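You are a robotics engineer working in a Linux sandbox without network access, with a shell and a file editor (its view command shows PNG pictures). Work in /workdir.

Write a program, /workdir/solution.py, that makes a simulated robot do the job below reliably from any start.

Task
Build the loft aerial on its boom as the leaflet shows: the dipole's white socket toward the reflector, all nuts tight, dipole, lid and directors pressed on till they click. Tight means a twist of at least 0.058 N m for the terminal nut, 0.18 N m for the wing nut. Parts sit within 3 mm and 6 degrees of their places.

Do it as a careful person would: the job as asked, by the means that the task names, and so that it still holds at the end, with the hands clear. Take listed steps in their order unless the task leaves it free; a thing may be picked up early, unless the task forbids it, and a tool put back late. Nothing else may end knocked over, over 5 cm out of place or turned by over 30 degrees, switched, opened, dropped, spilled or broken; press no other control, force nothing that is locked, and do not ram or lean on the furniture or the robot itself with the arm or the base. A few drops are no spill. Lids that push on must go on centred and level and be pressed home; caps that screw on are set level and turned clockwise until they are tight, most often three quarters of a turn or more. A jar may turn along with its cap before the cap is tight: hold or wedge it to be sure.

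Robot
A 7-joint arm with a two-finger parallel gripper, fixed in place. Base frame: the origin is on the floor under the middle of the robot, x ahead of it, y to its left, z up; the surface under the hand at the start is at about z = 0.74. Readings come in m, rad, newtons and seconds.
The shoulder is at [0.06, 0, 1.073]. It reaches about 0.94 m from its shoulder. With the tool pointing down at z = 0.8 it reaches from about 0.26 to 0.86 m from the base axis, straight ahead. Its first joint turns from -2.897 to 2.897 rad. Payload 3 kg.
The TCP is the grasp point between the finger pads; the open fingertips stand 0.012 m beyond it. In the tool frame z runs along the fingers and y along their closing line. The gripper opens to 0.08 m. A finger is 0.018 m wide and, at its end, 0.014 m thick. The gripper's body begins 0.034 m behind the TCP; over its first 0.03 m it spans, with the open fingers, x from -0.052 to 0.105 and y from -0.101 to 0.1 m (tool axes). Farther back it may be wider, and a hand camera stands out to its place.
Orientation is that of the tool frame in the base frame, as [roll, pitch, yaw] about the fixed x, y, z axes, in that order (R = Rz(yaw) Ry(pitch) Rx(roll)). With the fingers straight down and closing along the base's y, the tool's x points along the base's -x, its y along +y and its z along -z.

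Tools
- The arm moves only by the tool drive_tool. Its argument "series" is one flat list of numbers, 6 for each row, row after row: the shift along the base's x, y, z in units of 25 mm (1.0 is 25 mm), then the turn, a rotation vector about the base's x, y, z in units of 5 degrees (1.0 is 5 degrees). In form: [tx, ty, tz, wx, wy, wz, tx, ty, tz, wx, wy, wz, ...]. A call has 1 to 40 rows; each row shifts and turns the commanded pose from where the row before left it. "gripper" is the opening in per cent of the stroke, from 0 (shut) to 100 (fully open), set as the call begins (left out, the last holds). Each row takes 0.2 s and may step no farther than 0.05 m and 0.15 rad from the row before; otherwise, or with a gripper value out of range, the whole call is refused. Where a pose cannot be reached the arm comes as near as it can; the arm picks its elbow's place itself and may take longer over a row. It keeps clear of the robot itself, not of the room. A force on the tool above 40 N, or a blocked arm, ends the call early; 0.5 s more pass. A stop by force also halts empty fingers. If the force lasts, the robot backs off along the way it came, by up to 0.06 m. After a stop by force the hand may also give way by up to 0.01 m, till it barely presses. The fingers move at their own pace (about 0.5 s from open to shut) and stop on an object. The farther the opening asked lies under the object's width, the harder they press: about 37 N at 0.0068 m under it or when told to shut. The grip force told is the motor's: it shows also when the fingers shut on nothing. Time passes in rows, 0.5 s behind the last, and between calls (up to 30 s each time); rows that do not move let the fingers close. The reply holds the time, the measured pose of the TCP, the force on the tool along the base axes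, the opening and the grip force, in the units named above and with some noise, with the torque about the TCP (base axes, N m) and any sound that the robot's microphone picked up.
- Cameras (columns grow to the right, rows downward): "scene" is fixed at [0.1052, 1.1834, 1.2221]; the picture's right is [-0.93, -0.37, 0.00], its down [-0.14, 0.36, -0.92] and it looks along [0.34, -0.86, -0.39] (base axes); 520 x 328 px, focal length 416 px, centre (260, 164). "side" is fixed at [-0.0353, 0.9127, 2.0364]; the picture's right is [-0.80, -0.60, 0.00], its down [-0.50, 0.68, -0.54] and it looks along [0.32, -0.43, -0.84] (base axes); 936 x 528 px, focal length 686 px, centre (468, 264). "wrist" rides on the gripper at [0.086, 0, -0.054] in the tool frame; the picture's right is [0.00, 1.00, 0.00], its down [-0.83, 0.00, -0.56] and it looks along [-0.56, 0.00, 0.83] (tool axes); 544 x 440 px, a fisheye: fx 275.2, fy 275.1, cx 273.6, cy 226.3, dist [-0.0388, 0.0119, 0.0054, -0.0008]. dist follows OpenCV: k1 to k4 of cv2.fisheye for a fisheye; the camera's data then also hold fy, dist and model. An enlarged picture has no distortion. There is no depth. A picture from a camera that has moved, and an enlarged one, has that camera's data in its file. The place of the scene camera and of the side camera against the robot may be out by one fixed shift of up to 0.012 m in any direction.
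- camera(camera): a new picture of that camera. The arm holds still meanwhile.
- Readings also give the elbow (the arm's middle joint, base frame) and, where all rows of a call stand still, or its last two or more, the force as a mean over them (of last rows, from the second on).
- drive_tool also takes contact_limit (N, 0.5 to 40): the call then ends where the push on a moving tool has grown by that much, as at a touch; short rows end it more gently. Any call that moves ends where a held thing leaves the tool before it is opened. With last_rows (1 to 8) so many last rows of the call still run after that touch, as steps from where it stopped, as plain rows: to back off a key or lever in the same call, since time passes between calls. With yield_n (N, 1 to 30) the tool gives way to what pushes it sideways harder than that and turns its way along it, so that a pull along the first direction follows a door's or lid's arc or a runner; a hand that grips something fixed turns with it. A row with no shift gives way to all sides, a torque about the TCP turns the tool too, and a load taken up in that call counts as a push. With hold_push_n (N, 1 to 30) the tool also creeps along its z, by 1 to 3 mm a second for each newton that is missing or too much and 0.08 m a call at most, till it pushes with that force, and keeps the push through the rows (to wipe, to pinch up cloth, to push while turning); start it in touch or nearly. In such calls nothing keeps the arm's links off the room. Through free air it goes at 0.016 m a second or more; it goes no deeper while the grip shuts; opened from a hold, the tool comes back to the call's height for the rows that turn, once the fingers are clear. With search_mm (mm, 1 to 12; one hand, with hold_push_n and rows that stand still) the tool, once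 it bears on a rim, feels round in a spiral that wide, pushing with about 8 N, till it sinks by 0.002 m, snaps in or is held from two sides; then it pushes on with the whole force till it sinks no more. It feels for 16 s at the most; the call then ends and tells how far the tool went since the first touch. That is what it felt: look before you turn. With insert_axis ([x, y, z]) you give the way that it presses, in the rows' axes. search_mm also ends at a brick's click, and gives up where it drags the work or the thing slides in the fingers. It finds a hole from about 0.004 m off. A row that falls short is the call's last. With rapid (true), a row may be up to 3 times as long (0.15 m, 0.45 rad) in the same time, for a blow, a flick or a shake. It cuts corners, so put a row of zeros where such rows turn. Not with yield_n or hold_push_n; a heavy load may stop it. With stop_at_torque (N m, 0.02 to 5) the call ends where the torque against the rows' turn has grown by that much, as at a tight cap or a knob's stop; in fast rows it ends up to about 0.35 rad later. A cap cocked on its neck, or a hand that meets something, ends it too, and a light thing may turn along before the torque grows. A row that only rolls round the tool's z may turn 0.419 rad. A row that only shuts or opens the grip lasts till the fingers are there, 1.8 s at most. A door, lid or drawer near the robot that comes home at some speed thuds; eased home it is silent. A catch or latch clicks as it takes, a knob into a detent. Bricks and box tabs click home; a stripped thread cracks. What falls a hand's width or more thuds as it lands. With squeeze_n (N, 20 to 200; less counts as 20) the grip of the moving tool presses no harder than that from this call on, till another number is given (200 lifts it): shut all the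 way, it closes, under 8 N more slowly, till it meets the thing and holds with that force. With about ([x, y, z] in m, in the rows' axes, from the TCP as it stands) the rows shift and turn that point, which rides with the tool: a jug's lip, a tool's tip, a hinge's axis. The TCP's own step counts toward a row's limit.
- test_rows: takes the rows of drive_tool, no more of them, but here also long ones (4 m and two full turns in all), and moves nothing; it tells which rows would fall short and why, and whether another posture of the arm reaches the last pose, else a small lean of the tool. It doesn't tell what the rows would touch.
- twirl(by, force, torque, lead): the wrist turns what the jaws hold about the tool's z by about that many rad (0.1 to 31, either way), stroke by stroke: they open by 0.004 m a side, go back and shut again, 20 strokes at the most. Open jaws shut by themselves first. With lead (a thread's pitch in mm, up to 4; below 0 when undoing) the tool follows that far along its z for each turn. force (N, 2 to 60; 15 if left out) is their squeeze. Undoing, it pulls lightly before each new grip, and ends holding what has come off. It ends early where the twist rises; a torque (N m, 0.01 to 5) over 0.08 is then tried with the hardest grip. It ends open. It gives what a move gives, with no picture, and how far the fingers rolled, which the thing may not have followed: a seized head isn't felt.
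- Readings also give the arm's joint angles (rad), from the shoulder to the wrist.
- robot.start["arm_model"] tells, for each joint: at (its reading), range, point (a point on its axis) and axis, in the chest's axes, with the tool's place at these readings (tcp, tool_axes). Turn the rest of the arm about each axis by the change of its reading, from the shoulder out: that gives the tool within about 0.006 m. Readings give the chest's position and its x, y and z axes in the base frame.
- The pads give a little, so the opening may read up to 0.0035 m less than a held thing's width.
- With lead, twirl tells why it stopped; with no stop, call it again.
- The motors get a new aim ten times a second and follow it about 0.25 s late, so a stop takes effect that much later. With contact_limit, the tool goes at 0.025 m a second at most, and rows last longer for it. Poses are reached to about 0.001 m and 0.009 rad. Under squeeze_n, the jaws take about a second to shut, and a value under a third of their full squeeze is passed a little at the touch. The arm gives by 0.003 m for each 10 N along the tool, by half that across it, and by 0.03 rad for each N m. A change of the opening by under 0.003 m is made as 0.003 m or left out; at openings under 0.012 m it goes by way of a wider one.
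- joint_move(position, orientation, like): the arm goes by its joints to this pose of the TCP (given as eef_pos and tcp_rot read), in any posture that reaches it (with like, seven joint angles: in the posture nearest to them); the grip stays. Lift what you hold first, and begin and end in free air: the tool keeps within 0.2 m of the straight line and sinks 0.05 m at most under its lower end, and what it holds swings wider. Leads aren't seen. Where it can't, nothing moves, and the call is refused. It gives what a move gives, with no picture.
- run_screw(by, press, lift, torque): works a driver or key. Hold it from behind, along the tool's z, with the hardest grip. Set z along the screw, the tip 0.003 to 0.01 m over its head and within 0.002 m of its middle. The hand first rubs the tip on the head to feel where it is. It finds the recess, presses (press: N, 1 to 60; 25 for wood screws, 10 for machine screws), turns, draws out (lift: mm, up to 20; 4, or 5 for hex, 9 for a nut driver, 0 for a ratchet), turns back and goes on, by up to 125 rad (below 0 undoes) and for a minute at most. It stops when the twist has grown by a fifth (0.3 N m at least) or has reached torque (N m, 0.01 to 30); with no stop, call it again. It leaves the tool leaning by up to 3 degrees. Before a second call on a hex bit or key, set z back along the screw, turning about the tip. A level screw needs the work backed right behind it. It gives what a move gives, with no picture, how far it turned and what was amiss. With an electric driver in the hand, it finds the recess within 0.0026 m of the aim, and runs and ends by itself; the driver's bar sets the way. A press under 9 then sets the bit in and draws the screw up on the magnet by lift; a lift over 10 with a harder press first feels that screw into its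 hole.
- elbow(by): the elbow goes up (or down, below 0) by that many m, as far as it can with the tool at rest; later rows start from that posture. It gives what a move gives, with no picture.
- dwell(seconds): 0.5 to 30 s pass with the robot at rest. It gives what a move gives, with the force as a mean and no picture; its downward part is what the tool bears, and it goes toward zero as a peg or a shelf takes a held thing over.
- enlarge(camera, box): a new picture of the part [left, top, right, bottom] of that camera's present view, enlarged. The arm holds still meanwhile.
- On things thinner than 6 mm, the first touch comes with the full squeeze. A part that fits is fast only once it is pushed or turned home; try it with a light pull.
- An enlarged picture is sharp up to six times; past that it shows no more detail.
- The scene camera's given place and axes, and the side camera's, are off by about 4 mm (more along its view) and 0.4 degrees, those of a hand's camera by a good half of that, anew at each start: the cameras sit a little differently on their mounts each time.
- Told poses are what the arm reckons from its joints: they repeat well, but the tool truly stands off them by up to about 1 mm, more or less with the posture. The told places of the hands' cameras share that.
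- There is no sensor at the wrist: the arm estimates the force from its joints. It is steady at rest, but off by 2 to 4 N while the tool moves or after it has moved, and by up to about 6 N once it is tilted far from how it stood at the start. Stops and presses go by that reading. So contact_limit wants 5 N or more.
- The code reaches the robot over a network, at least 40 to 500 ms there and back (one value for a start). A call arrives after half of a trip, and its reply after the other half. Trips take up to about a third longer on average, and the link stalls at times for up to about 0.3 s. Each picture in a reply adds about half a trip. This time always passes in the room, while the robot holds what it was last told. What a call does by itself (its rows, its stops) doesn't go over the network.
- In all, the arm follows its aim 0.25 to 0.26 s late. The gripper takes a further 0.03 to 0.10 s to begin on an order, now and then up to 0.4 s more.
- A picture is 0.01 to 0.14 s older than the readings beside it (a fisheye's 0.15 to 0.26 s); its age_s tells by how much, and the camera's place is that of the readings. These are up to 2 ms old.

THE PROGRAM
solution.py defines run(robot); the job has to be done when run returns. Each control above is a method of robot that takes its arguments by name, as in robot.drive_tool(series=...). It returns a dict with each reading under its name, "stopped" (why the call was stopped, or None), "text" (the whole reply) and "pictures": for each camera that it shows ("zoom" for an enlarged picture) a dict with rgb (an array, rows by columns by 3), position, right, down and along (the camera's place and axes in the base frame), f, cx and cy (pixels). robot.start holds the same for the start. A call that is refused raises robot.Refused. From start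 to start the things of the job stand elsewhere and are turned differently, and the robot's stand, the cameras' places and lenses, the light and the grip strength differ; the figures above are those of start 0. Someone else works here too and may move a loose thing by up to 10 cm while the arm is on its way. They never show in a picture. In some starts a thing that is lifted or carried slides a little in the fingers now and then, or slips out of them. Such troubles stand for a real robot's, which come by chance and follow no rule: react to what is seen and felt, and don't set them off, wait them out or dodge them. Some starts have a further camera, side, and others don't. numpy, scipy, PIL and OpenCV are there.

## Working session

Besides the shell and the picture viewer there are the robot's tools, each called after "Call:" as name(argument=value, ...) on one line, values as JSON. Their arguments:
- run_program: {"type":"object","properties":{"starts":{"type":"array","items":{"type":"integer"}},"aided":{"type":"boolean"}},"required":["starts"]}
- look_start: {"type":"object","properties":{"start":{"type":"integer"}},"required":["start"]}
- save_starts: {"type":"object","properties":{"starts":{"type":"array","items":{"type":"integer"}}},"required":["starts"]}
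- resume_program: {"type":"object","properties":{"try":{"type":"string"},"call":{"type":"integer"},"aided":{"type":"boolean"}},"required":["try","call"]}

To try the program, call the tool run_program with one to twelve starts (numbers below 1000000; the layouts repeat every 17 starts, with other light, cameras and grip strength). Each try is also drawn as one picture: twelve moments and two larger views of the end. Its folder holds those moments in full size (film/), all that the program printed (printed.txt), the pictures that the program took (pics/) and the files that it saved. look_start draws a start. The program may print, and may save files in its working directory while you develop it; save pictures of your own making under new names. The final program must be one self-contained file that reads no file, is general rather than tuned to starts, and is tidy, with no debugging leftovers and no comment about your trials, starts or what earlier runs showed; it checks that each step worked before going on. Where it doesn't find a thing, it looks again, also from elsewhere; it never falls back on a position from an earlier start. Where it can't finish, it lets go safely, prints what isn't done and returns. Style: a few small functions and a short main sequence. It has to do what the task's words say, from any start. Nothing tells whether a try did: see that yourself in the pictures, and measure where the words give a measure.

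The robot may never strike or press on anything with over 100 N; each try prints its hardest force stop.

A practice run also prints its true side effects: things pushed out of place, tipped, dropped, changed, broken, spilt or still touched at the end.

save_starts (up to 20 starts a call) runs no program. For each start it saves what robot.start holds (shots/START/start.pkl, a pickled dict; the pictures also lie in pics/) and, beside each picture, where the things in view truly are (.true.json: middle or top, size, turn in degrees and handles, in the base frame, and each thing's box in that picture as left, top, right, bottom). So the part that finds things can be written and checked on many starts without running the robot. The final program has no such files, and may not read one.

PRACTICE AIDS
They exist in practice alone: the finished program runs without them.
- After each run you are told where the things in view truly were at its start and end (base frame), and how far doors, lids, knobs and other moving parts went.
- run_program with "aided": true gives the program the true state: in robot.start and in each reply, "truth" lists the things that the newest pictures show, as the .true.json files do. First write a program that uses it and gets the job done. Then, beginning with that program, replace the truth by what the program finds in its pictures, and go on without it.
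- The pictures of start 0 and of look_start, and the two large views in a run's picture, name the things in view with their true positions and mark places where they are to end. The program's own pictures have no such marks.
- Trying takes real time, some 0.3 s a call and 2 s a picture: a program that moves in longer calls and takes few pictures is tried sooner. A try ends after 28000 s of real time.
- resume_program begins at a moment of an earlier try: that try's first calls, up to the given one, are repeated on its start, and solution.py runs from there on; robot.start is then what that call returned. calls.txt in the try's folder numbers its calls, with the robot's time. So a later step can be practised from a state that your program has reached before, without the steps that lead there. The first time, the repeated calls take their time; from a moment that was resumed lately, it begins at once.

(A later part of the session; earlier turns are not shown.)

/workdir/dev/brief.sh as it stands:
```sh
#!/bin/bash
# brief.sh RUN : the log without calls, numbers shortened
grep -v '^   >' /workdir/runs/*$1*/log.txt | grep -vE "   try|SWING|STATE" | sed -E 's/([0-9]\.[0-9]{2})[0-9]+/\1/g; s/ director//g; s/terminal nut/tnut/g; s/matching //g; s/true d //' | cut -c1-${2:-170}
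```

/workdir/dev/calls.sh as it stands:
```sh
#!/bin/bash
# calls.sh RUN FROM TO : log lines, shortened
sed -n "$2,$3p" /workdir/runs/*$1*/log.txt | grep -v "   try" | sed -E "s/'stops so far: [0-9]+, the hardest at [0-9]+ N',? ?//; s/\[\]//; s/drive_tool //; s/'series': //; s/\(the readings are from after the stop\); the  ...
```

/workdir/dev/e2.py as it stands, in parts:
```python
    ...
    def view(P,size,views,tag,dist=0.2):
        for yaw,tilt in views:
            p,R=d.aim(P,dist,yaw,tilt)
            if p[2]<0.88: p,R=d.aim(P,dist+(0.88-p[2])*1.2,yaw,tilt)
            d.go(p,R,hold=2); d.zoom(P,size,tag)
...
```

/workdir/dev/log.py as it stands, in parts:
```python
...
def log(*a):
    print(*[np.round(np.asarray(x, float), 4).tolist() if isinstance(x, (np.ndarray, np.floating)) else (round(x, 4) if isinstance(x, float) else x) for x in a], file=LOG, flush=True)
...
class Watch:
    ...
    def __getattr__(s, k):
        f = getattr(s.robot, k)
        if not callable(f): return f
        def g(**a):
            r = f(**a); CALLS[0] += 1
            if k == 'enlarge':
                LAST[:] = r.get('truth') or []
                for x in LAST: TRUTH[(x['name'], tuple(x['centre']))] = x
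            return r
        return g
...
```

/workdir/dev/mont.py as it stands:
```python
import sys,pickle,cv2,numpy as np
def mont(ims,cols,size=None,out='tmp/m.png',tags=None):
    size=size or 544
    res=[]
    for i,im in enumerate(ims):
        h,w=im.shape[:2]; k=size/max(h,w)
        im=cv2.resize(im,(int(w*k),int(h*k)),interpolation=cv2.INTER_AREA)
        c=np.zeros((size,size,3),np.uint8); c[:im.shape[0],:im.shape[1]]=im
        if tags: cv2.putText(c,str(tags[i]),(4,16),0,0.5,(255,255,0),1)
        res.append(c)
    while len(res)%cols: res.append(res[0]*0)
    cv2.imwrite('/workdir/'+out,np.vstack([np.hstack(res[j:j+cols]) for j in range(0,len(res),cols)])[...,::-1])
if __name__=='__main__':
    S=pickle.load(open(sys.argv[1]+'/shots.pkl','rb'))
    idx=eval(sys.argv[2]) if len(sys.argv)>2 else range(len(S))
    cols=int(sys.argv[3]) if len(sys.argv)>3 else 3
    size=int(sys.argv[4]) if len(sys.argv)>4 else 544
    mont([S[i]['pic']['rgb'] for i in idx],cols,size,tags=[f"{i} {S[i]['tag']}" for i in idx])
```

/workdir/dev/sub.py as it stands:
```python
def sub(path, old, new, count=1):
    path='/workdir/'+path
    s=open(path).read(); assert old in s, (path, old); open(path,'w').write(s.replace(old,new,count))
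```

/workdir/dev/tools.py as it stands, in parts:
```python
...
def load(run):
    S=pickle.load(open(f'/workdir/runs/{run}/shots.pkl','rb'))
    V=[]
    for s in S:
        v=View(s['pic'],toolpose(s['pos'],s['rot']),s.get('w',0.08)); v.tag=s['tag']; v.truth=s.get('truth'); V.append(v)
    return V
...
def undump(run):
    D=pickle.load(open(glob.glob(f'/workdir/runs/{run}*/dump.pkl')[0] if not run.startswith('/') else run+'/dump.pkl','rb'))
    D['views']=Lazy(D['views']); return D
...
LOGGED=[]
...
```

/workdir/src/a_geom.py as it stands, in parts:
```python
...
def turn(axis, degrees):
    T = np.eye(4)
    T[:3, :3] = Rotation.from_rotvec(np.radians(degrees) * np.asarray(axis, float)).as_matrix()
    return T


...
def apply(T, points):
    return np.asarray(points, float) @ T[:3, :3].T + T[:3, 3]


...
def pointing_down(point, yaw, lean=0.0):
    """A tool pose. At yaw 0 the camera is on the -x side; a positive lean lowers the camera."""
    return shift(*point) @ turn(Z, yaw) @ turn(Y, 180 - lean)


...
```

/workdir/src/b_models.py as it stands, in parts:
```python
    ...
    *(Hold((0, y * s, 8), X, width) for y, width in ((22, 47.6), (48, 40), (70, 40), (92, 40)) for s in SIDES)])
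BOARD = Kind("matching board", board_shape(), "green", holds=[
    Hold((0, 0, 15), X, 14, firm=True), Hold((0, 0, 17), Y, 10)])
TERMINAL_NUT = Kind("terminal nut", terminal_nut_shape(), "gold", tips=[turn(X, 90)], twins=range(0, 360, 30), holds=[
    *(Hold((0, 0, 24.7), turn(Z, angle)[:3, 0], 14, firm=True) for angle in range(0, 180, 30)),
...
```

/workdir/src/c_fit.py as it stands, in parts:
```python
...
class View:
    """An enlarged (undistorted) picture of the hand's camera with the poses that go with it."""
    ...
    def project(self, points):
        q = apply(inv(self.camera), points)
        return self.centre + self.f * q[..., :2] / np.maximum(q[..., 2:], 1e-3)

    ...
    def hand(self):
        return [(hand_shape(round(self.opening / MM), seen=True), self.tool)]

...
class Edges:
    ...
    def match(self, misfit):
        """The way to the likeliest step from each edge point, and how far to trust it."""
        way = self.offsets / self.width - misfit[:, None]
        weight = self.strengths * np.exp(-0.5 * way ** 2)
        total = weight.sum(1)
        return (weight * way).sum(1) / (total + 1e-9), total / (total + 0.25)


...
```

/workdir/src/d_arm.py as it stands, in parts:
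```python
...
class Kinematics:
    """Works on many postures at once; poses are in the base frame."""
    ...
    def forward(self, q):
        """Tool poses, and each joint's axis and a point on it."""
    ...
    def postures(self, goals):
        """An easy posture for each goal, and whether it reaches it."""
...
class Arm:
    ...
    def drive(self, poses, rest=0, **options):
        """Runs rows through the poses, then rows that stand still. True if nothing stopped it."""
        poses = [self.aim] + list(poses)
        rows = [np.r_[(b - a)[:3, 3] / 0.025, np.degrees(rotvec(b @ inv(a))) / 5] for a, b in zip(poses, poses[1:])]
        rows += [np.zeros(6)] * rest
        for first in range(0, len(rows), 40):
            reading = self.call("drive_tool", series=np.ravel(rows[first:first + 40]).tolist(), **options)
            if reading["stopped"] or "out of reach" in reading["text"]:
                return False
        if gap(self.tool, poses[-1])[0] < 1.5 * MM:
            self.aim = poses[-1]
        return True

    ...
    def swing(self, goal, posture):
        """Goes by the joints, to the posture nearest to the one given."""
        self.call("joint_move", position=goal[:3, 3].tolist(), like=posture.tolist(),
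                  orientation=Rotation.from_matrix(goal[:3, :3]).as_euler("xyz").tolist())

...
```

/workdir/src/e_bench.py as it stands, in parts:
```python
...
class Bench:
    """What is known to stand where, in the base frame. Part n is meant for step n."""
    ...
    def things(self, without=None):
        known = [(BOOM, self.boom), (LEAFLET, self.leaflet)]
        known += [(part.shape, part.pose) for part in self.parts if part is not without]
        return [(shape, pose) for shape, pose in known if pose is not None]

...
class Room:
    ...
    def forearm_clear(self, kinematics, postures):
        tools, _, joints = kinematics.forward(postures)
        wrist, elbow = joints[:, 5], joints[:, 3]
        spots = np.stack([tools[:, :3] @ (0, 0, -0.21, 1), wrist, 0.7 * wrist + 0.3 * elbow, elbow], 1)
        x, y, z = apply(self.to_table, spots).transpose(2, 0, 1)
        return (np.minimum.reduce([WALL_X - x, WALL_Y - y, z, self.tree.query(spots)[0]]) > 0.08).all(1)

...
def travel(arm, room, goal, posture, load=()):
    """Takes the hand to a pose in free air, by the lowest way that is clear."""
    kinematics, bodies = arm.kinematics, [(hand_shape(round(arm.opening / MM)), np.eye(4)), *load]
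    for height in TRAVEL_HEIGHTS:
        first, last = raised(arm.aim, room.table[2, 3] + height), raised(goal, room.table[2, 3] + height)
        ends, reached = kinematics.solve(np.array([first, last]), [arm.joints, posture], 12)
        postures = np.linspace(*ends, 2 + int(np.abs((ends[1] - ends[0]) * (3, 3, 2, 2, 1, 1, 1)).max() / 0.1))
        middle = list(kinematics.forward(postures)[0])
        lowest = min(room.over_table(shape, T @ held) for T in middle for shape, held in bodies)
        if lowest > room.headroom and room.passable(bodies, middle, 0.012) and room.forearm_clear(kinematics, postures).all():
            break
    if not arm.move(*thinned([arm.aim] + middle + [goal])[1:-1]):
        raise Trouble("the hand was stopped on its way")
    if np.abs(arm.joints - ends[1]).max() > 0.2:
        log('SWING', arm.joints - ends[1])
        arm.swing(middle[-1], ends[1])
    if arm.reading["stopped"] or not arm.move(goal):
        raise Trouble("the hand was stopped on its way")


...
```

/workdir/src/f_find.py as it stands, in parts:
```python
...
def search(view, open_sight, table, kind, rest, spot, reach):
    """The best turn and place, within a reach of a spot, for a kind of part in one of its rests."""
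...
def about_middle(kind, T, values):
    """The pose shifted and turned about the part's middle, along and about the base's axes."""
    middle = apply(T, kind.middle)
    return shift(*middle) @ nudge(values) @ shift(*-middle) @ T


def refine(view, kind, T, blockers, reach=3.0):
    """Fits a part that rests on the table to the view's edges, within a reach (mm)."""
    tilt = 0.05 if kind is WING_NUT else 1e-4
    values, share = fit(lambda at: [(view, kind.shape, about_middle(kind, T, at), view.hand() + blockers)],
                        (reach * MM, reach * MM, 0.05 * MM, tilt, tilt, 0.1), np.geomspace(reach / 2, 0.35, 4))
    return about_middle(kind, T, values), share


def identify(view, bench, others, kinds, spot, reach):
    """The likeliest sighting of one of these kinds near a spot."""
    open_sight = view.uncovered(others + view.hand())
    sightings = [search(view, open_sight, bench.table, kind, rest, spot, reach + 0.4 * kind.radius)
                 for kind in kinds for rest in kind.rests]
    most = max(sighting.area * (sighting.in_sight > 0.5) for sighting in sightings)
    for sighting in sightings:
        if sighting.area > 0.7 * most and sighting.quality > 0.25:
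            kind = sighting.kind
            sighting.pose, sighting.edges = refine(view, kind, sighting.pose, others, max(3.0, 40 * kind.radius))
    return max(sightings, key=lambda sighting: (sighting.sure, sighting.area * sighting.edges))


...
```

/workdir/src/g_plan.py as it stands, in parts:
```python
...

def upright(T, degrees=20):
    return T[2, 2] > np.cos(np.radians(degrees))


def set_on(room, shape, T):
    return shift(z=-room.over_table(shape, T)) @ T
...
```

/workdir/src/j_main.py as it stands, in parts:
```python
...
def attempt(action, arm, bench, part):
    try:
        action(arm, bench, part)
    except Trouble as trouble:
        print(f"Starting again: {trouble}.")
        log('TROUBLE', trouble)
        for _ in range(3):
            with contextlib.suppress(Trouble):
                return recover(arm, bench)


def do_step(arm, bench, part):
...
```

```bash
cd /workdir && ls runs/027_start206/film runs/027_start209/film | tr '\n' ' '; dev/brief.sh 027_start209 150 | sed -n 1,48p | grep -v "^survey" ; python3 - <<'EOF'
import cv2,glob
f=sorted(glob.glob('/workdir/runs/027_start206/film/*'))
print(cv2.imread(f[-1]).shape)
EOF
```

```text
runs/027_start206/film: 00_0s.png 01_46s.png 02_88s.png 03_114s.png 04_167s.png 05_244s.png 06_357s.png 07_514s.png 08_713s.png 09_894s.png 10_1045s.png 11_1175s.png  runs/027_start209/film: 00_0s.png 01_28s.png 02_66s.png 03_92s.png 04_120s.png 05_152s.png 06_205s.png 07_255s.png 08_324s.png 09_404s.png 10_541s.png 11_651s.png leaflet 0.93 0.99 0.99 
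found red 0.74 0.99 0.82 [[0.8, -1.0, 0.3] tilt 90 yaw 178.0 vs 179.3]
found red 0.55 0.99 0.82 [[0.8, -0.3, 0.3] tilt 90 yaw 55.0 vs 54.0]
found blue 0.63 0.99 0.89 [[1.4, 0.0, 0.3] tilt 90 yaw -26.0 vs -27.0]
found blue 0.72 0.99 0.94 [[-0.1, 0.3, 0.3] tilt 90 yaw -74.0 vs -74.4]
found blue 0.74 0.99 0.84 [[0.1, -0.3, 0.3] tilt 90 yaw -44.0 vs -43.8]
found board 0.90 0.89 1.0 [[-0.7, 2.2, 0.2] tilt 0 yaw -15.0 vs 165.0]
found yellow 0.69 0.99 0.97 [[-0.6, -0.9, 0.7] tilt 0 yaw 51.0 vs 50.9]
found yellow 0.74 0.99 0.88 [[0.5, -0.3, 0.7] tilt 0 yaw 29.0 vs 28.3]
found tnut 0.83 0.99 0.88 [[-1.3, 0.4, 0.5] tilt 90 yaw 103.0 vs 99.6]
found lid 0.89 0.77 0.81 [[-14.9, 12.7, 0.4] tilt 0 yaw -125.0 vs 54.1]
found tnut 0.83 0.99 1.0 [[-0.3, 1.1, 0.5] tilt 90 yaw -131.0 vs -134.0]
FORGET lid 0.41 [[-14.9, 12.7, 0.4] tilt 0 yaw -125.0 vs 54.1]
found wing nut 0.82 0.99 0.91 [[-1.9, 0.1, 0.3] tilt 90 yaw 69.0 vs 69.4]
found dipole 0.72 0.81 0.92 [[-0.9, 1.3, 0.4] tilt 0 yaw -61.0 vs -60.7]
found lid 0.95 0.76 1.0 [[-0.1, -0.5, 0.4] tilt 0 yaw -125.0 vs 54.9]
found reflector 0.82 0.65 0.92 [[-0.9, 2.6, 0.4] tilt 0 yaw 47.0 vs 47.1]
==== STEP 0 reflector t 66.9
locate 14 wing nut as wing nut True q 0.91 sight 0.99 edges 0.98 moved 2.19 up 0.02 [[1.2, 0.3, 0.3] tilt 90 yaw 69.0 vs 68.2]
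PREP wing nut hold 1 twist 21.73 margin 0.00 lean 16.0 16.0 to [0.06, -0.13]
standoff 15 0.89 [0.98, 0.06, 0.12] 1.28 [[2.2, 0.5, 0.3] tilt 90 yaw 69.0 vs 69.2]
gripped 31.5 34.2 [-0.12, -0.58, 0.23]
down [0.08, 0.35, 0.43]
locate 16 dipole as dipole True q 0.89 sight 0.99 edges 0.98 moved 2.11 up 1.0 [[0.8, -0.1, 0.4] tilt 0 yaw -61.0 vs -60.7]
PREP dipole hold 0 twist 0 margin 0.00 lean 0.0 0.0 to [-0.18, 0.01]
standoff 17 0.86 [-0.71, 2.27, 0.00] 0.45 [[0.1, 2.2, 0.4] tilt 0 yaw -61.0 vs -61.1]
gripped 69.9 69.6 [0.39, -0.10, 0.04]
down [0.15, 0.17, -0.15]
locate 18 board as board True q 0.93 sight 0.99 edges 1.0 moved 0.27 up 1.0 [[0.7, 0.1, 0.1] tilt 0 yaw -15.0 vs 164.6]
PREP board hold 0 twist -14.61 margin 0.00 lean -30.0 -30.0 to [0.41, -0.17]
standoff 19 1.0 [0.52, 0.35, -0.00] 0.03 [[1.2, 0.4, 0.1] tilt 0 yaw -15.0 vs 164.5]
gripped 15.0 14.0 [-1.00, 0.06, 0.95]
down [-0.63, -0.22, 1.25]
locate 20 lid as lid True q 0.97 sight 0.99 edges 1.0 moved 0.82 up 1.0 [[-0.1, 0.4, 0.4] tilt 0 yaw -125.0 vs 54.8]
PREP lid hold 1 twist 0 margin 0.00 lean -18.0 -18.0 to [0.17, -0.15]
standoff 21 0.93 [-0.24, -0.78, 0.03] 0.35 [[-0.3, -0.4, 0.4] tilt 0 yaw -125.0 vs 54.5]
gripped 69.7 69.6 [0.72, -0.61, 0.23]
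down [0.54, 0.16, 20.63]
TROUBLE something is in the way of the lid
locate 22 reflector as reflector True q 0.87 sight 0.99 edges 0.87 moved 2.94 up 1.0 [[1.1, 0.4, 0.4] tilt 0 yaw 47.0 vs 46.9]
MOUNT reflector hold 0 margin 0.00 q7 0.65
standoff 23 0.87 [-0.55, 1.17, 0.00] 0.08 [[0.5, 1.6, 0.4] tilt 0 yaw 47.0 vs 47.0]
gripped 1.8 2.0 [-0.22, -0.83, 0.04]
in hand 24 reflector 0.88 [-0.10, 0.64, -1.00] [0.37, 0.14, 0.38] [[1.5, 0.6, 1.7] tilt 0 yaw -45.0 vs -45.5]
(400, 640, 3)
```

View /workdir/runs/027_start206/film.png

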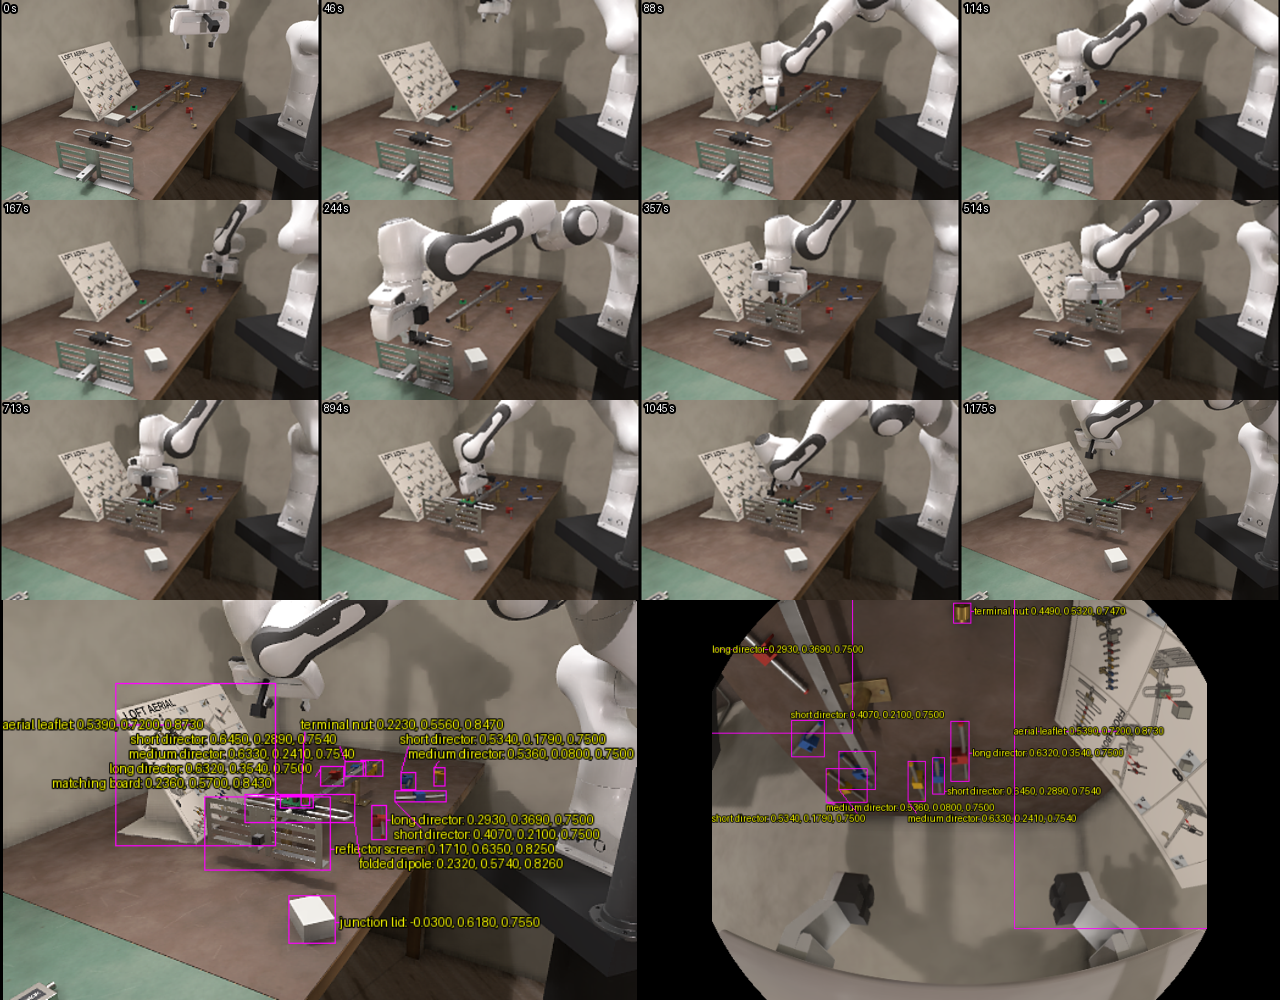

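```bash
cd /workdir && n=$(grep -n "TROUBLE something is in the way" runs/027_start209/log.txt | head -1 | cut -d: -f1); dev/calls.sh 027_start209 $((n+1)) $((n+9)) 160; ls shots/0 shots/0/pics; python3 - <<'EOF'
exec(open('dev/tools.py').read())
ims=[]
for n in (0,):
    S=pickle.load(open(f'shots/{n}/start.pkl','rb'))
    K=Kinematics(S); q=np.array(S['joint angles'])
    T,ax,pt=K.forward(q[None]); T,ax,pt=T[0],ax[0],pt[0]
    print(np.c_[pt,ax]); print(T)
    for cam in ('side','scene'):
        p=S['pictures'][cam]; v=View(p,T,0.08); k=2
        im=cv2.resize(p['rgb'],None,fx=k,fy=k,interpolation=cv2.INTER_CUBIC)
        w=pt[5]
        for c,r,col in [(apply(T,(0,0,-0.19)),.06,0),(apply(T,(0,0,-0.25)),.06,0),(w,.06,0),(w+0.08*ax[5],.06,1),(w-0.08*ax[5],.06,2),(pt[3],.06,0),(w-0.22*ax[4],.06,0)]:
            u=v.project(c)*k; d=apply(inv(v.camera),c)[2]
            cv2.circle(im,tuple(int(x) for x in u),int(r/d*v.f*k),[(255,0,255),(255,0,0),(0,0,255)][col],1,cv2.LINE_AA)
        u=(v.project(w)*k).astype(int); x0=max(0,u[0]-330); y0=max(0,u[1]-300)
        ims.append(im[y0:y0+660,x0:x0+660])
ims.append(cv2.imread('runs/027_start209/film/07_255s.png')[...,::-1]); ims.append(cv2.imread('runs/027_start206/film/10_1045s.png')[...,::-1])
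mont(ims,2,620)
EOF
```

```text
   > 222.5 {2, cl: 15} p [0.1954, 0.3921, 0.8228] F [0.4, -1.5, -0.7] Tz -0.02 w 0.0688 25.7  
   > 225.4 {40} p [0.2298, 0.3928, 0.8667] F [-0.5, -1.8, 0.8] Tz -0.2 w 0.0 20.1 stopped in row 10: the held thing left the tool; the commanded pose is now the
   > 227.4 {4, gripper: 95.75} p [0.2296, 0.3928, 0.8667] F [-0.6, -1.9, 0.6] Tz -0.2 w 0.0764 0.1  
   > 229.8 {2, cl: 15} p [0.2295, 0.3926, 0.9066] F [0.5, -1.0, -0.9] Tz -0.05 w 0.0764 0.0  
   > 235.6 {18} p [0.0235, 0.6575, 1.0037] F [-0.6, -1.4, -0.1] Tz -0.07 w 0.0764 0.0  
SWING [-0.2034, 0.0017, 0.2259, 0.0066, -0.089, -0.0268, 0.0509]
   > 236.9 joint_move {} p [0.0246, 0.6574, 1.004] F [0.6, -1.1, -0.7] Tz -0.01 w 0.0764 0.1  
   > 237.9 {1} p [0.0243, 0.6583, 1.0026] F [0.3, -1.5, -0.1] Tz -0.09 w 0.0764 0.0  
locate 22 reflector as reflector True q 0.8777 sight 0.9988 edges 0.8793 moved 2.9482 up 1.0 [true d [1.1, 0.4, 0.4] tilt 0 yaw 47.0 vs 46.9]
shots/0:
pics
start.pkl

shots/0/pics:
000_scene.json
000_scene.png
000_scene.true.json
000_side.json
000_side.png
000_side.true.json
000_wrist.json
000_wrist.png
000_wrist.true.json
[[ 0.0599 -0.0001  1.073   0.      0.      1.    ]
 [ 0.0599 -0.0001  1.073   0.1286  0.9917  0.    ]
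 [-0.0696  0.0167  1.3607 -0.4098  0.0532  0.9106]
 [-0.0007 -0.0145  1.3936  0.3664  0.9238  0.111 ]
 [ 0.3392 -0.1302  1.2343  0.7742 -0.2364 -0.5871]
 [ 0.3392 -0.1302  1.2343  0.2918  0.9565 -0.0004]
 [ 0.4235 -0.156   1.1274  0.0011 -0.0007 -1.    ]]
[[-1.     -0.0024  0.0005  0.4235]
 [-0.0024  1.     -0.0013 -0.1559]
 [-0.0005 -0.0013 -1.      1.0275]
 [ 0.      0.      0.      1.    ]]
```

View /workdir/tmp/m.png

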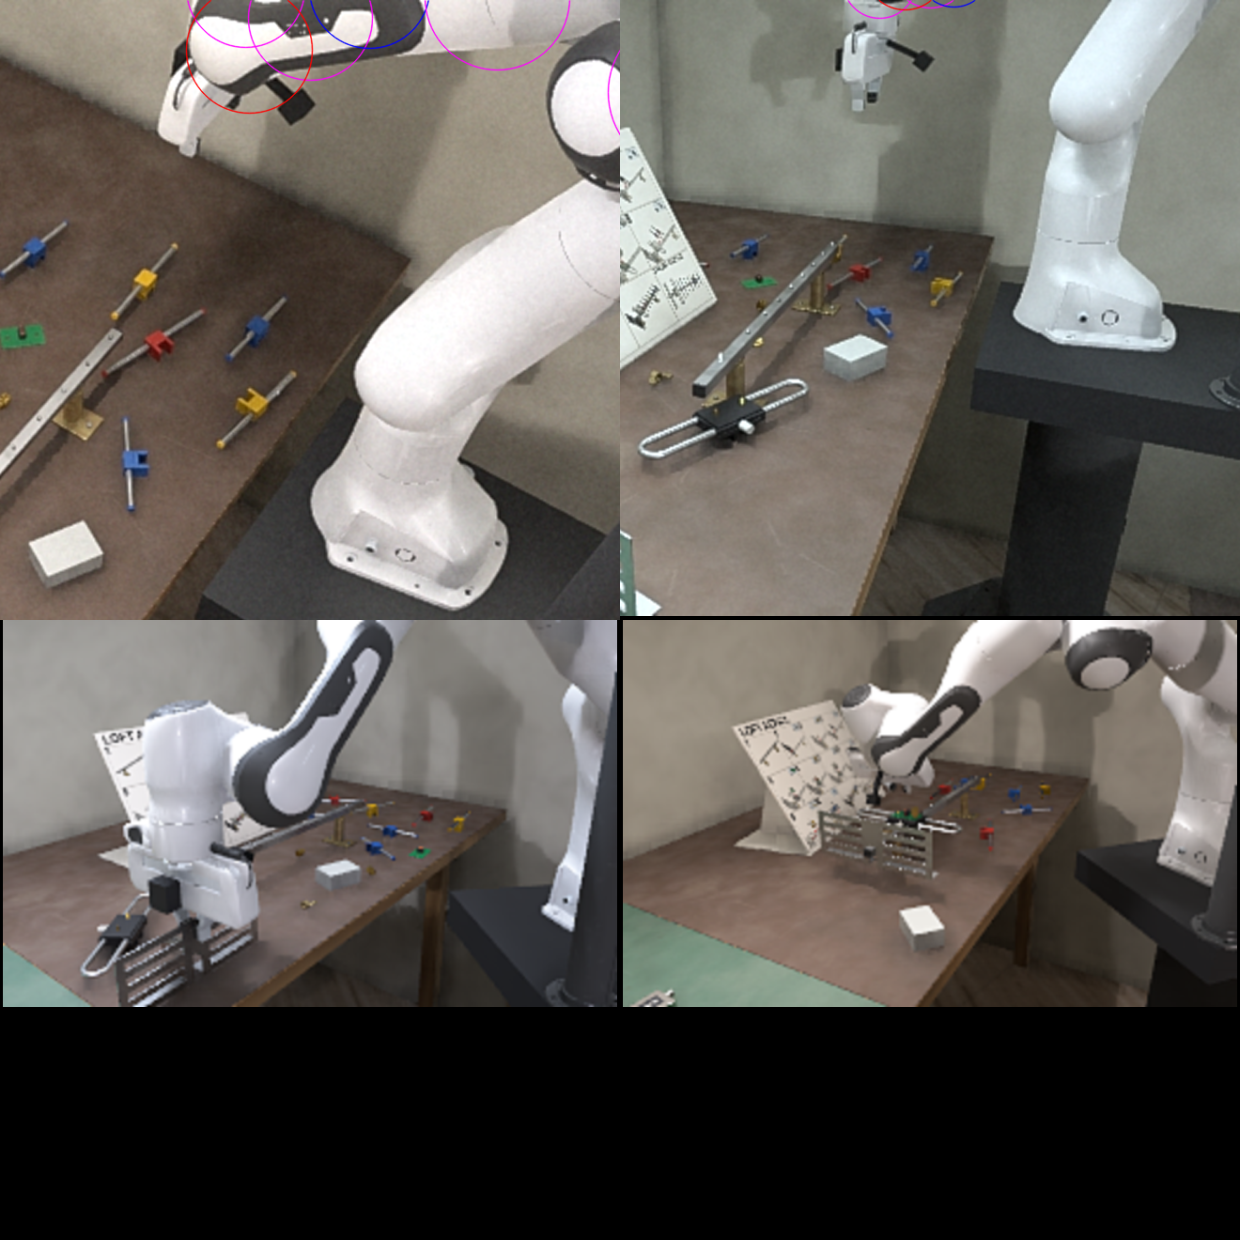

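```bash
cd /workdir && python3 - <<'EOF'
exec(open('dev/sub.py').read())
sub('dev/log.py', "if not callable(f): return f", "if not callable(f) or isinstance(f, type): return f")
sub('src/e_bench.py', '''        tools, _, joints = kinematics.forward(postures)
        wrist, elbow = joints[:, 5], joints[:, 3]
        spots = np.stack([tools[:, :3] @ (0, 0, -0.21, 1), wrist, 0.7 * wrist + 0.3 * elbow, elbow], 1)
''', '''        """For each posture, whether the balls that stand for the arm's links keep clear."""
        tools, axes, joints = kinematics.forward(postures)
        wrist, along, across = joints[:, 5], axes[:, 4], axes[:, 5]
        spots = np.stack([tools[:, :3] @ (0, 0, -0.19, 1), tools[:, :3] @ (0, 0, -0.255, 1), wrist, wrist + 0.075 * across,
                          wrist + 0.055 * across - 0.11 * along, wrist - 0.22 * along, joints[:, 3]], 1)
''')
sub('src/e_bench.py', '''    if np.abs(arm.joints - ends[1]).max() > 0.2:
        log('SWING', arm.joints - ends[1])
        arm.swing(middle[-1], ends[1])
    if arm.reading["stopped"]''', '''    with contextlib.suppress(Trouble):
        for posture in np.linspace(arm.joints, ends[1], 1 + int(np.abs(arm.joints - ends[1]).max() / 0.3 + 0.2))[1:]:
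            arm.swing(middle[-1], posture)
    if arm.reading["stopped"]''')
sub('src/d_arm.py', '''if reading["stopped"] or "out of reach" in reading["text"]:''', '''if reading["stopped"] or re.search("out of reach|leant on", reading["text"]):''')
EOF
cat dev/t_plan.py; python3 - <<'EOF'
exec(open('/workdir/dev/tools.py').read())
S=pickle.load(open('/workdir/runs/027_start206/state_s5.pkl','rb'))
K=Kinematics.__new__(Kinematics); K.__dict__.update(S['kin'])
b=Bench(S['boom']); b.leaflet=S['leaflet']
for p,(T,m) in zip(b.parts,S['parts']): p.pose,p.mounted=T,m
room=b.room()
for yaw in (-133+90,-133-90,-133,-133+180):
    T=pointing_down((0.448,0.5358,0.76),yaw,34); q,ok=K.postures(T[None])
    tools, axes, joints = K.forward(q)
    wrist, along, across = joints[:, 5], axes[:, 4], axes[:, 5]
    spots = np.stack([tools[:, :3] @ (0, 0, -0.19, 1), tools[:, :3] @ (0, 0, -0.255, 1), wrist, wrist + 0.075 * across,
                          wrist + 0.055 * across - 0.11 * along, wrist - 0.22 * along, joints[:, 3]], 1)
    print(yaw,ok,q[0],room.tree.query(spots)[0][0], room.forearm_clear(K,q))
EOF
```

```text
exec(open('/workdir/dev/tools.py').read())
LAY=pickle.load(open('/workdir/tmp/layouts.pkl','rb'))
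def make(n):
    L=LAY[n]; b=Bench(L['boom']); b.leaflet=L['leaflet']
    for name,T in L['parts']:
        next(p for p in b.parts if p.kind.name==name and p.pose is None).pose=T
    return b,Kinematics(L['start'])
def lean(T): return round(np.degrees(np.arcsin(-T[2,0])))
def prep(kin,b,p,out,tag):
    r=plan_progress(kin,b,p)
    if r[0] is not p: tag='!!other:'+tag
    p,r=r
    if not r: out.append(f'!!{tag}FAIL {p.kind.name} {apply(inv(b.table),p.pose[:3,3])[:2].round(3)} up={upright(p.pose)}'); return False
    g,s,d,T=r
    side=np.linalg.norm(((s.laden[1]-s.laden[0])*[[1],[1],[0],[0]])[:3,3])
    out.append(f"{tag}{p.kind.name[:3]}{b.parts.index(p)}({lean(s.tool)}>{lean(d.tool)}{' h%d'%p.kind.holds.index(g.hold)}{' side%d'%(side*1000) if side>0 else ''}{' tight' if g.margin<0.005 else ''}{' tw%d'%g.twist if g.twist else ''})")
    p.pose=T; return True
def sim(n,rng=None):
    b,kin=make(n); out=[]; t=time.time(); ok=True
    if rng is not None:
        for p in rng.choice(b.parts,4,replace=False):
            for _ in range(50):
                a=rng.uniform(0,2*np.pi); d=rng.uniform(0.03,0.1); T=about_middle(p.kind,p.pose,np.r_[d*np.cos(a),d*np.sin(a),0,0,0,rng.normal(0,0.3)])
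                q=apply(inv(b.table)@T,p.shape.corners)
                if b.room(p).around(p.shape,T)>0.008 and q[:,1].min()>-0.21 and q[:,1].max()<0.3 and np.linalg.norm(T[:2,3])<max(0.9,np.linalg.norm(p.pose[:2,3])): p.pose=T; break
    for k,p in enumerate(b.parts):
        if p.kind in (REFLECTOR,DIPOLE,LONG,MEDIUM,SHORT) and k in (0,2,7):
            for o in b.parts[k+1:]:
                if not stays_in_reach(kin,b,o): prep(kin,b,o,out,'early:')
        for _ in range(7):
            m=next(filter(None,(plan_mount(kin,b,b.room(p),p,p.pose,mg) for mg in MARGINS)),None)
            if m: break
            if not prep(kin,b,p,out,''): break
        if not m: ok=False; out.append('!!NOMOUNT '+p.kind.name)
        p.pose=b.seat(p); p.mounted=True
    return ok,out,time.time()-t
if __name__=='__main__':
    for n in eval(sys.argv[1]):
        ok,out,t=sim(n%17,np.random.default_rng(n) if n>=17 else None)
        print(n,ok,len(out),round(t),' '.join(o for o in out if len(sys.argv)>2 or '!!' in o),flush=True)
def plot(b,extra=(),k=700):
    im=np.full((int(0.75*k),int(1.4*k),3),255,'u1')
    P=lambda p:(np.c_[p[:,0]+0.5,0.5-p[:,1]]*k)
    for (s,T),c in [(t,(60,60,60)) for t in b.things()[:1]]+[(t,(200,200,200)) for t in b.things()[1:2]]+[(t,(30,30,220)) for t in b.things()[2:]]+[(t,(220,30,30)) for t in extra]:
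        for so in s.solids: cv2.polylines(im,[cv2.convexHull(P(apply(inv(b.table)@T,so)).astype('i4'))],True,c)
    r=P(apply(inv(b.table),[(0.06,0,0)]))[0].astype(int)
    for R in (0.8,0.9): cv2.circle(im,tuple(r.tolist()),int(R*k),(0,160,0))
    return im
-43 [ True] [ 1.7641  1.1845 -0.8587  1.5727  0.3158  0.8754  1.7464] [0.1004 0.1404 0.1156 0.0513 0.1256 0.2424 0.3634] [False]
-223 [ True] [ 0.7062  0.851   0.1531  1.6716  0.7183  0.7733 -2.1444] [0.155  0.194  0.1434 0.1917 0.249  0.3207 0.461 ] [ True]
-133 [ True] [ 0.8615  1.2644  0.1363  0.8065 -0.0627  1.6648 -3.0067] [0.0883 0.0829 0.1749 0.1754 0.2212 0.2607 0.3343] [ True]
47 [ True] [ 1.1022  0.8253 -0.1447  2.0396  0.043  -0.2998  0.1701] [0.0955 0.1491 0.0835 0.088  0.1894 0.2974 0.458 ] [ True]
```

```bash
cd /workdir && python3 - <<'EOF'
exec(open('dev/sub.py').read())
s=open('src/f_find.py').read()
a=s.index('def refine('); b=s.index('def identify(')
s=s[:a]+'''def upright(T):
    return T[2, 2] > 0.94


def refine(view, kind, T, blockers, reach=3.0, rise=0.05):
    """Fits a part that rests on the table to the view's edges, within a reach along the table and a
    rise across it (mm). A lying wing nut may have rolled on to a wing; it is told as lying level."""
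    def pose(values):
        return about_middle(kind, T, np.r_[values[:3], 0, 0, values[3]]) @ turn(Z, np.degrees(values[4]))

    roll = 0.25 if kind is WING_NUT and not upright(T) else 1e-4
    values, share = fit(lambda at: [(view, kind.shape, pose(at), view.hand() + blockers)],
                        (reach * MM, reach * MM, rise * MM, 0.1, roll), np.geomspace(reach / 2, 0.35, 4))
    log('   refine', values[2] * 1000, np.degrees(values[4]))
    return pose(values * (1, 1, 0, 1, 0)), share


'''+s[b:]
open('src/f_find.py','w').write(s)
sub('src/g_plan.py','''def upright(T, degrees=20):
    return T[2, 2] > np.cos(np.radians(degrees))


''','')
EOF
cat > dev/t_so.py <<'EOF'
exec(open('/workdir/dev/tools.py').read())
import ast
byname={k.name:k for k in KINDS}
for run in sys.argv[1].split(','):
    D=undump(run); S=pickle.load(open(glob.glob(f'/workdir/runs/{run}*/state_s0.pkl')[0],'rb')); b=Bench(S['boom']); b.leaflet=S['leaflet']
    last=None; n=0
    for l in open(glob.glob(f'/workdir/runs/{run}*/log.txt')[0]):
        if l.startswith('locate'): last=l
        if l.startswith('PREP') or l.startswith('MOUNT'): pl=l
        if l.startswith('standoff') and re.search(sys.argv[2],last) and n<int(sys.argv[3]):
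            n+=1
            i,name=re.match(r'locate (\d+) (.*?) as',last).groups(); j=int(l.split()[1]); kind=byname[name]
            v=D['views'][int(i)]; h,w=v.rgb.shape[:2]; ray=v.camera[:3,:3]@np.r_[((w/2,h/2)-v.centre)/v.f,1]; spot=v.eye+ray*(0.75-v.eye[2])/ray[2]
            f=identify(v,b,b.things(),(kind,),spot,0.03); r0=LOGGED[-1][2]
            d0=np.array(ast.literal_eval(re.search(r'true d (\[.*?\])',last)[1]))[:2]; d1=np.array(ast.literal_eval(re.search(r'true d (\[.*?\])',l)[1]))[:2]
            w=D['views'][j]; T,sh=refine(w,kind,f.pose,b.things(),2.0,1.5)
            d=(apply(T,kind.middle)-apply(f.pose,kind.middle))[:2]*1000
            R=np.array([w.tool[:2,0]/np.linalg.norm(w.tool[:2,0]),w.tool[:2,1]])
            print(run[-3:],name[:6],'lean',round(np.degrees(np.arcsin(-w.tool[2,0]))),'loc',(R@d0).round(1),f'{f.edges:.2f} roll {r0:.0f} | old',(R@d1).round(1),l.split()[2][:4],'| new',(R@(d0+d)).round(1),f'{sh:.2f} yaw {gap(T,f.pose)[1]:.1f} z {LOGGED[-1][1]:.1f} roll {LOGGED[-1][2]:.0f}',flush=True)
EOF
python3 dev/t_so.py 027_start204,027_start208,027_start209,027_start206,027_start210 "wing nut as" 2; python3 dev/t_so.py 027_start210 "(nut|lid|reflector|board|dipole|red director) as" 14
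```

```text
204 wing n lean -18 loc [-0.4 -0.2] 0.99 roll -1 | old [-1.7  0.2] 0.99 | new [-0.9  0.2] 1.00 yaw 0.4 z 1.4 roll -1
204 wing n lean -52 loc [-0.1  0. ] 0.97 roll 18 | old [-2.5 -0.9] 0.72 | new [-2.4 -0.5] 0.98 yaw 2.3 z -0.2 roll -18
208 wing n lean 34 loc [0.5 1. ] 0.99 roll -1 | old [-9.3  1.9] 0.69 | new [-0.3  1. ] 1.00 yaw 0.3 z 2.8 roll 0
209 wing n lean 16 loc [-1.2  0.3] 0.99 roll 1 | old [-2.2  0.5] 0.89 | new [-0.7  0.4] 0.91 yaw 0.1 z 1.3 roll -1
209 wing n lean 34 loc [ 1.4 -0.7] 0.95 roll -18 | old [ 5.7 -0.5] 0.41 | new [ 2.1 -0.4] 0.43 yaw 3.1 z -1.3 roll -6
206 wing n lean 34 loc [2.1 0.2] 0.99 roll -0 | old [-4.  -0.8] 0.89 | new [ 1.2 -0.6] 1.00 yaw 0.3 z 1.7 roll -0
206 wing n lean 0 loc [1.6 0.2] 0.94 roll -0 | old [-0.6  0.1] 0.85 | new [0.8 0.1] 0.82 yaw 0.2 z 1.5 roll 0
210 wing n lean -30 loc [ 0.4 -0.8] 0.97 roll 1 | old [-0.8  0.1] 1.0 | new [-0.6  0.2] 1.00 yaw 0.3 z 0.5 roll 0
210 wing n lean 34 loc [-0.5  0.4] 0.95 roll 17 | old [-2.6  0.6] 0.76 | new [ 0.  -0.1] 0.94 yaw 0.7 z 0.7 roll -18
210 dipole lean 0 loc [-0.4  0.6] 0.99 roll -0 | old [-1.3  1.2] 0.88 | new [-0.5  1.6] 0.91 yaw 0.0 z 1.1 roll 0
210 reflec lean 16 loc [0.6 0.2] 0.83 roll 0 | old [-1.2  0.6] 0.75 | new [-0.1  0.7] 0.75 yaw 0.1 z 0.7 roll 0
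210 reflec lean 0 loc [0.6 0. ] 0.29 roll 0 | old [-1.6  0.1] 0.85 | new [-0.4 -0.8] 0.19 yaw 1.5 z 1.4 roll 0
210 wing n lean -30 loc [ 0.4 -0.8] 0.97 roll 1 | old [-0.8  0.1] 1.0 | new [-0.6  0.2] 1.00 yaw 0.3 z 0.5 roll 0
210 wing n lean 34 loc [-0.5  0.4] 0.95 roll 17 | old [-2.6  0.6] 0.76 | new [ 0.  -0.1] 0.94 yaw 0.7 z 0.7 roll -18
210 wing n lean 0 loc [-0.5  0.8] 0.86 roll 0 | old [-2.1  1.1] 0.82 | new [-1.   1.1] 0.82 yaw 0.1 z 1.6 roll 0
210 dipole lean 0 loc [-0.9  1. ] 0.96 roll -0 | old [-1.5  1.1] 0.89 | new [-0.6  1. ] 0.93 yaw 0.2 z 1.3 roll -0
210 matchi lean 0 loc [-0.2 -0.7] 1.00 roll -0 | old [-1.2  0.7] 1.0 | new [-0.9  0.6] 1.00 yaw 0.1 z 0.4 roll 0
210 termin lean 0 loc [-0.4 -0.5] 0.86 roll -0 | old [-1.  1.] 0.90 | new [0.2 0.9] 0.93 yaw 0.7 z 1.5 roll 0
210 termin lean 34 loc [0.9 0.5] 0.89 roll -0 | old [-1.5  1.5] 0.98 | new [1.2 1.4] 0.99 yaw 0.3 z 1.1 roll -0
210 termin lean 0 loc [ 1.3 -0.9] 1.00 roll -0 | old [-0.3  0.5] 0.95 | new [1.4 0.5] 1.00 yaw 0.6 z 2.1 roll -0
210 termin lean -30 loc [0.4 1.1] 0.86 roll -0 | old [-0.5  0.8] 0.88 | new [-0.2  0.8] 0.90 yaw 0.0 z 1.3 roll 0
210 termin lean -48 loc [ 0.9 -0.5] 0.86 roll 0 | old [-1.1  0.1] 0.90 | new [-1.1  0.1] 0.90 yaw 0.0 z 0.8 roll 0
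210 termin lean 0 loc [0.4 1.9] 1.00 roll -0 | old [-1.1  1.2] 0.96 | new [0.4 1.2] 1.00 yaw 0.2 z 1.9 roll -0
```

```bash
cd /workdir && grep -h "^in hand" runs/02[67]_start*/log.txt | sed -E 's/([0-9]\.[0-9])[0-9]+/\1/g; s/ director//; s/\[true.*//' | awk '{$1="";$2="";$3=""; print}' | sort | cut -c1-75 | column -c 230; grep -h "^seat " runs/02[67]_start*/log.txt | sed -E 's/([0-9]\.[0-9])[0-9]+/\1/g' | cut -c6- | column -c 200
```

```text
bash: column: command not found
bash: column: command not found
```

```bash
cd /workdir && grep -h "^in hand" runs/02[67]_start*/log.txt | sed -E 's/([0-9]\.[0-9])[0-9]+/\1/g; s/ director//; s/\[true.*//; s/matching //; s/terminal nut/tn/; s/, / /g' | awk '{$1="";$2="";$3=""; print}' | sort | cut -c4-60 | paste - - - ; grep -h "^seat " runs/02[67]_start*/log.txt | sed -E 's/([0-9]\.[0-9])[0-9]+/\1/g; s/, / /g' | cut -c6- | paste - - - - - -
```

```text
blue 0.7 [-0.7 -0.1 -1.3] [0.0 0.3 -0.0]	blue 0.7 [-1.8 -0.3 -0.8] [0.0 -0.2 -0.2]	blue 0.8 [-0.7 0.2 -1.0] [-0.0 -0.1 0.1]
blue 0.8 [-0.8 -0.3 -0.8] [0.2 -0.1 0.1]	blue 0.8 [1.0 -0.2 0.6] [0.2 -0.1 -0.0]	blue 0.8 [1.0 0.0 -1.3] [-0.0 0.1 0.3]
board 0.9 [-0.7 0.1 -1.3] [-0.0 -0.0 0.1]	board 0.9 [-0.8 0.6 -0.9] [-0.2 0.2 0.4]	board 0.9 [-1.0 0.1 -0.5] [-0.0 -0.0 0.2]
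dipole 0.8 [-0.2 0.1 -1.5] [-0.0 -0.2 0.0]	dipole 0.8 [-0.3 0.2 -0.2] [-0.1 -0.1 -0.0]	dipole 0.8 [0.7 0.0 0.6] [-0.0 -0.4 0.0]
lid 0.9 [-0.0 0.1 -1.0] [-0.0 -0.2 0.1]	lid 0.9 [-1.2 0.1 -0.7] [0.0 -0.2 -0.0]	red 0.8 [-1.6 -0.0 -1.3] [-0.0 -0.1 -0.1]
red 0.9 [-0.6 0.0 -1.1] [-0.2 0.3 -0.0]	red 0.9 [-1.2 -0.0 -1.7] [0.0 -0.0 -0.0]	red 0.9 [-1.7 -0.0 -0.9] [0.0 -0.0 -0.1]
reflector 0.7 [-0.6 0.3 -0.3] [-0.3 -0.0 0.4]	reflector 0.7 [-0.6 0.3 -0.4] [-0.4 0.0 0.3]	reflector 0.8 [-0.1 0.6 -1.0] [0.3 0.1 0.3]
reflector 0.8 [-0.4 0.0 -0.5] [-0.5 0.0 -0.1]	reflector 0.9 [-0.2 -0.2 -1.0] [0.1 -0.0 0.1]	reflector 0.9 [-0.2 -0.3 -1.0] [0.4 -0.0 0.1]
reflector 0.9 [0.1 -0.1 -1.2] [0.4 0.0 0.0]	tn 0.2 [-0.7 -0.0 -0.1] [0.0 -0.0 -0.0]	tn 0.3 [-0.3 0.2 -0.1] [-0.1 -0.0 0.0]
tn 0.3 [-0.9 0.4 -0.3] [-0.1 -0.0 -0.0]	tn 0.3 [-1.4 -0.0 -0.2] [-0.0 -0.0 -0.0]	tn 0.4 [-1.4 0.1 -0.3] [-0.0 -0.0 -0.0]
tn 0.4 [-1.4 0.4 -0.3] [-0.2 -0.0 -0.0]	tn 0.7 [-0.1 -0.2 -0.7] [0.1 -0.1 -0.0]	tn 0.7 [-0.5 -0.1 -0.7] [0.0 -0.1 -0.0]
tn 0.8 [-0.8 -0.2 -1.1] [0.2 -0.1 0.0]	wing nut 0.6 [-0.4 -0.6 -1.5] [-0.1 -0.1 0.8]	wing nut 0.6 [-1.9 0.3 -1.0] [-0.0 -0.0 -0.2]
wing nut 0.6 [0.1 -0.0 -0.9] [0.0 -0.0 -0.0]	yellow 0.8 [-0.2 -0.1 -1.0] [0.1 -0.3 -0.0]	yellow 0.8 [-1.0 0.1 -1.0] [0.0 -0.2 0.3]
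yellow 0.9 [-0.6 0.1 -1.7] [0.0 -0.5 -0.2]	yellow 0.9 [0.3 0.4 -1.7] [0.0 -0.5 0.1]	
0.9 [0.9 -1.1 -0.0]	0.9 [0.1 -0.5 -0.0]	0.8 [-0.2 -0.4 1.0]	0.9 [-0.9 -0.3 0.1]	0.8 [0.1 -0.0 0.9]	0.6 [-1.1 0.1 -0.0]
0.6 [-1.0 0.1 0.4]	0.8 [-0.0 -0.2 0.8]	0.7 [-0.2 -0.2 0.5]	0.7 [0.3 0.2 0.9]	0.8 [-0.4 0.2 1.2]	0.7 [-0.9 0.2 1.1]
0.7 [-0.6 1.4 0.4]	0.8 [-0.4 -0.0 1.2]	0.7 [-0.8 0.3 0.9]	0.9 [-0.9 -0.8 -0.6]	0.9 [-0.9 -0.2 -0.6]	0.8 [-1.2 0.3 -1.7]
0.9 [-1.3 0.0 -1.5]	0.8 [-1.1 -1.6 -0.9]	0.6 [-1.6 -0.3 -1.9]	0.9 [-0.3 0.6 -0.4]	0.9 [-0.6 -0.7 -0.3]	0.9 [-0.7 -0.2 -0.7]
0.8 [0.1 0.5 -1.5]	0.9 [-0.4 0.7 -0.5]	0.8 [-0.5 -0.1 -1.0]	0.7 [-1.3 0.5 -0.6]	0.7 [-1.3 0.4 -0.9]	0.8 [-0.5 -0.2 -1.0]
0.9 [-0.6 1.0 -0.7]	0.9 [0.0 1.3 -1.2]	0.9 [0.3 0.6 -2.0]	0.8 [0.4 1.0 -1.9]	0.8 [0.5 0.7 -2.0]	0.8 [0.4 0.9 -1.7]
0.7 [0.1 0.8 -1.6]					
```

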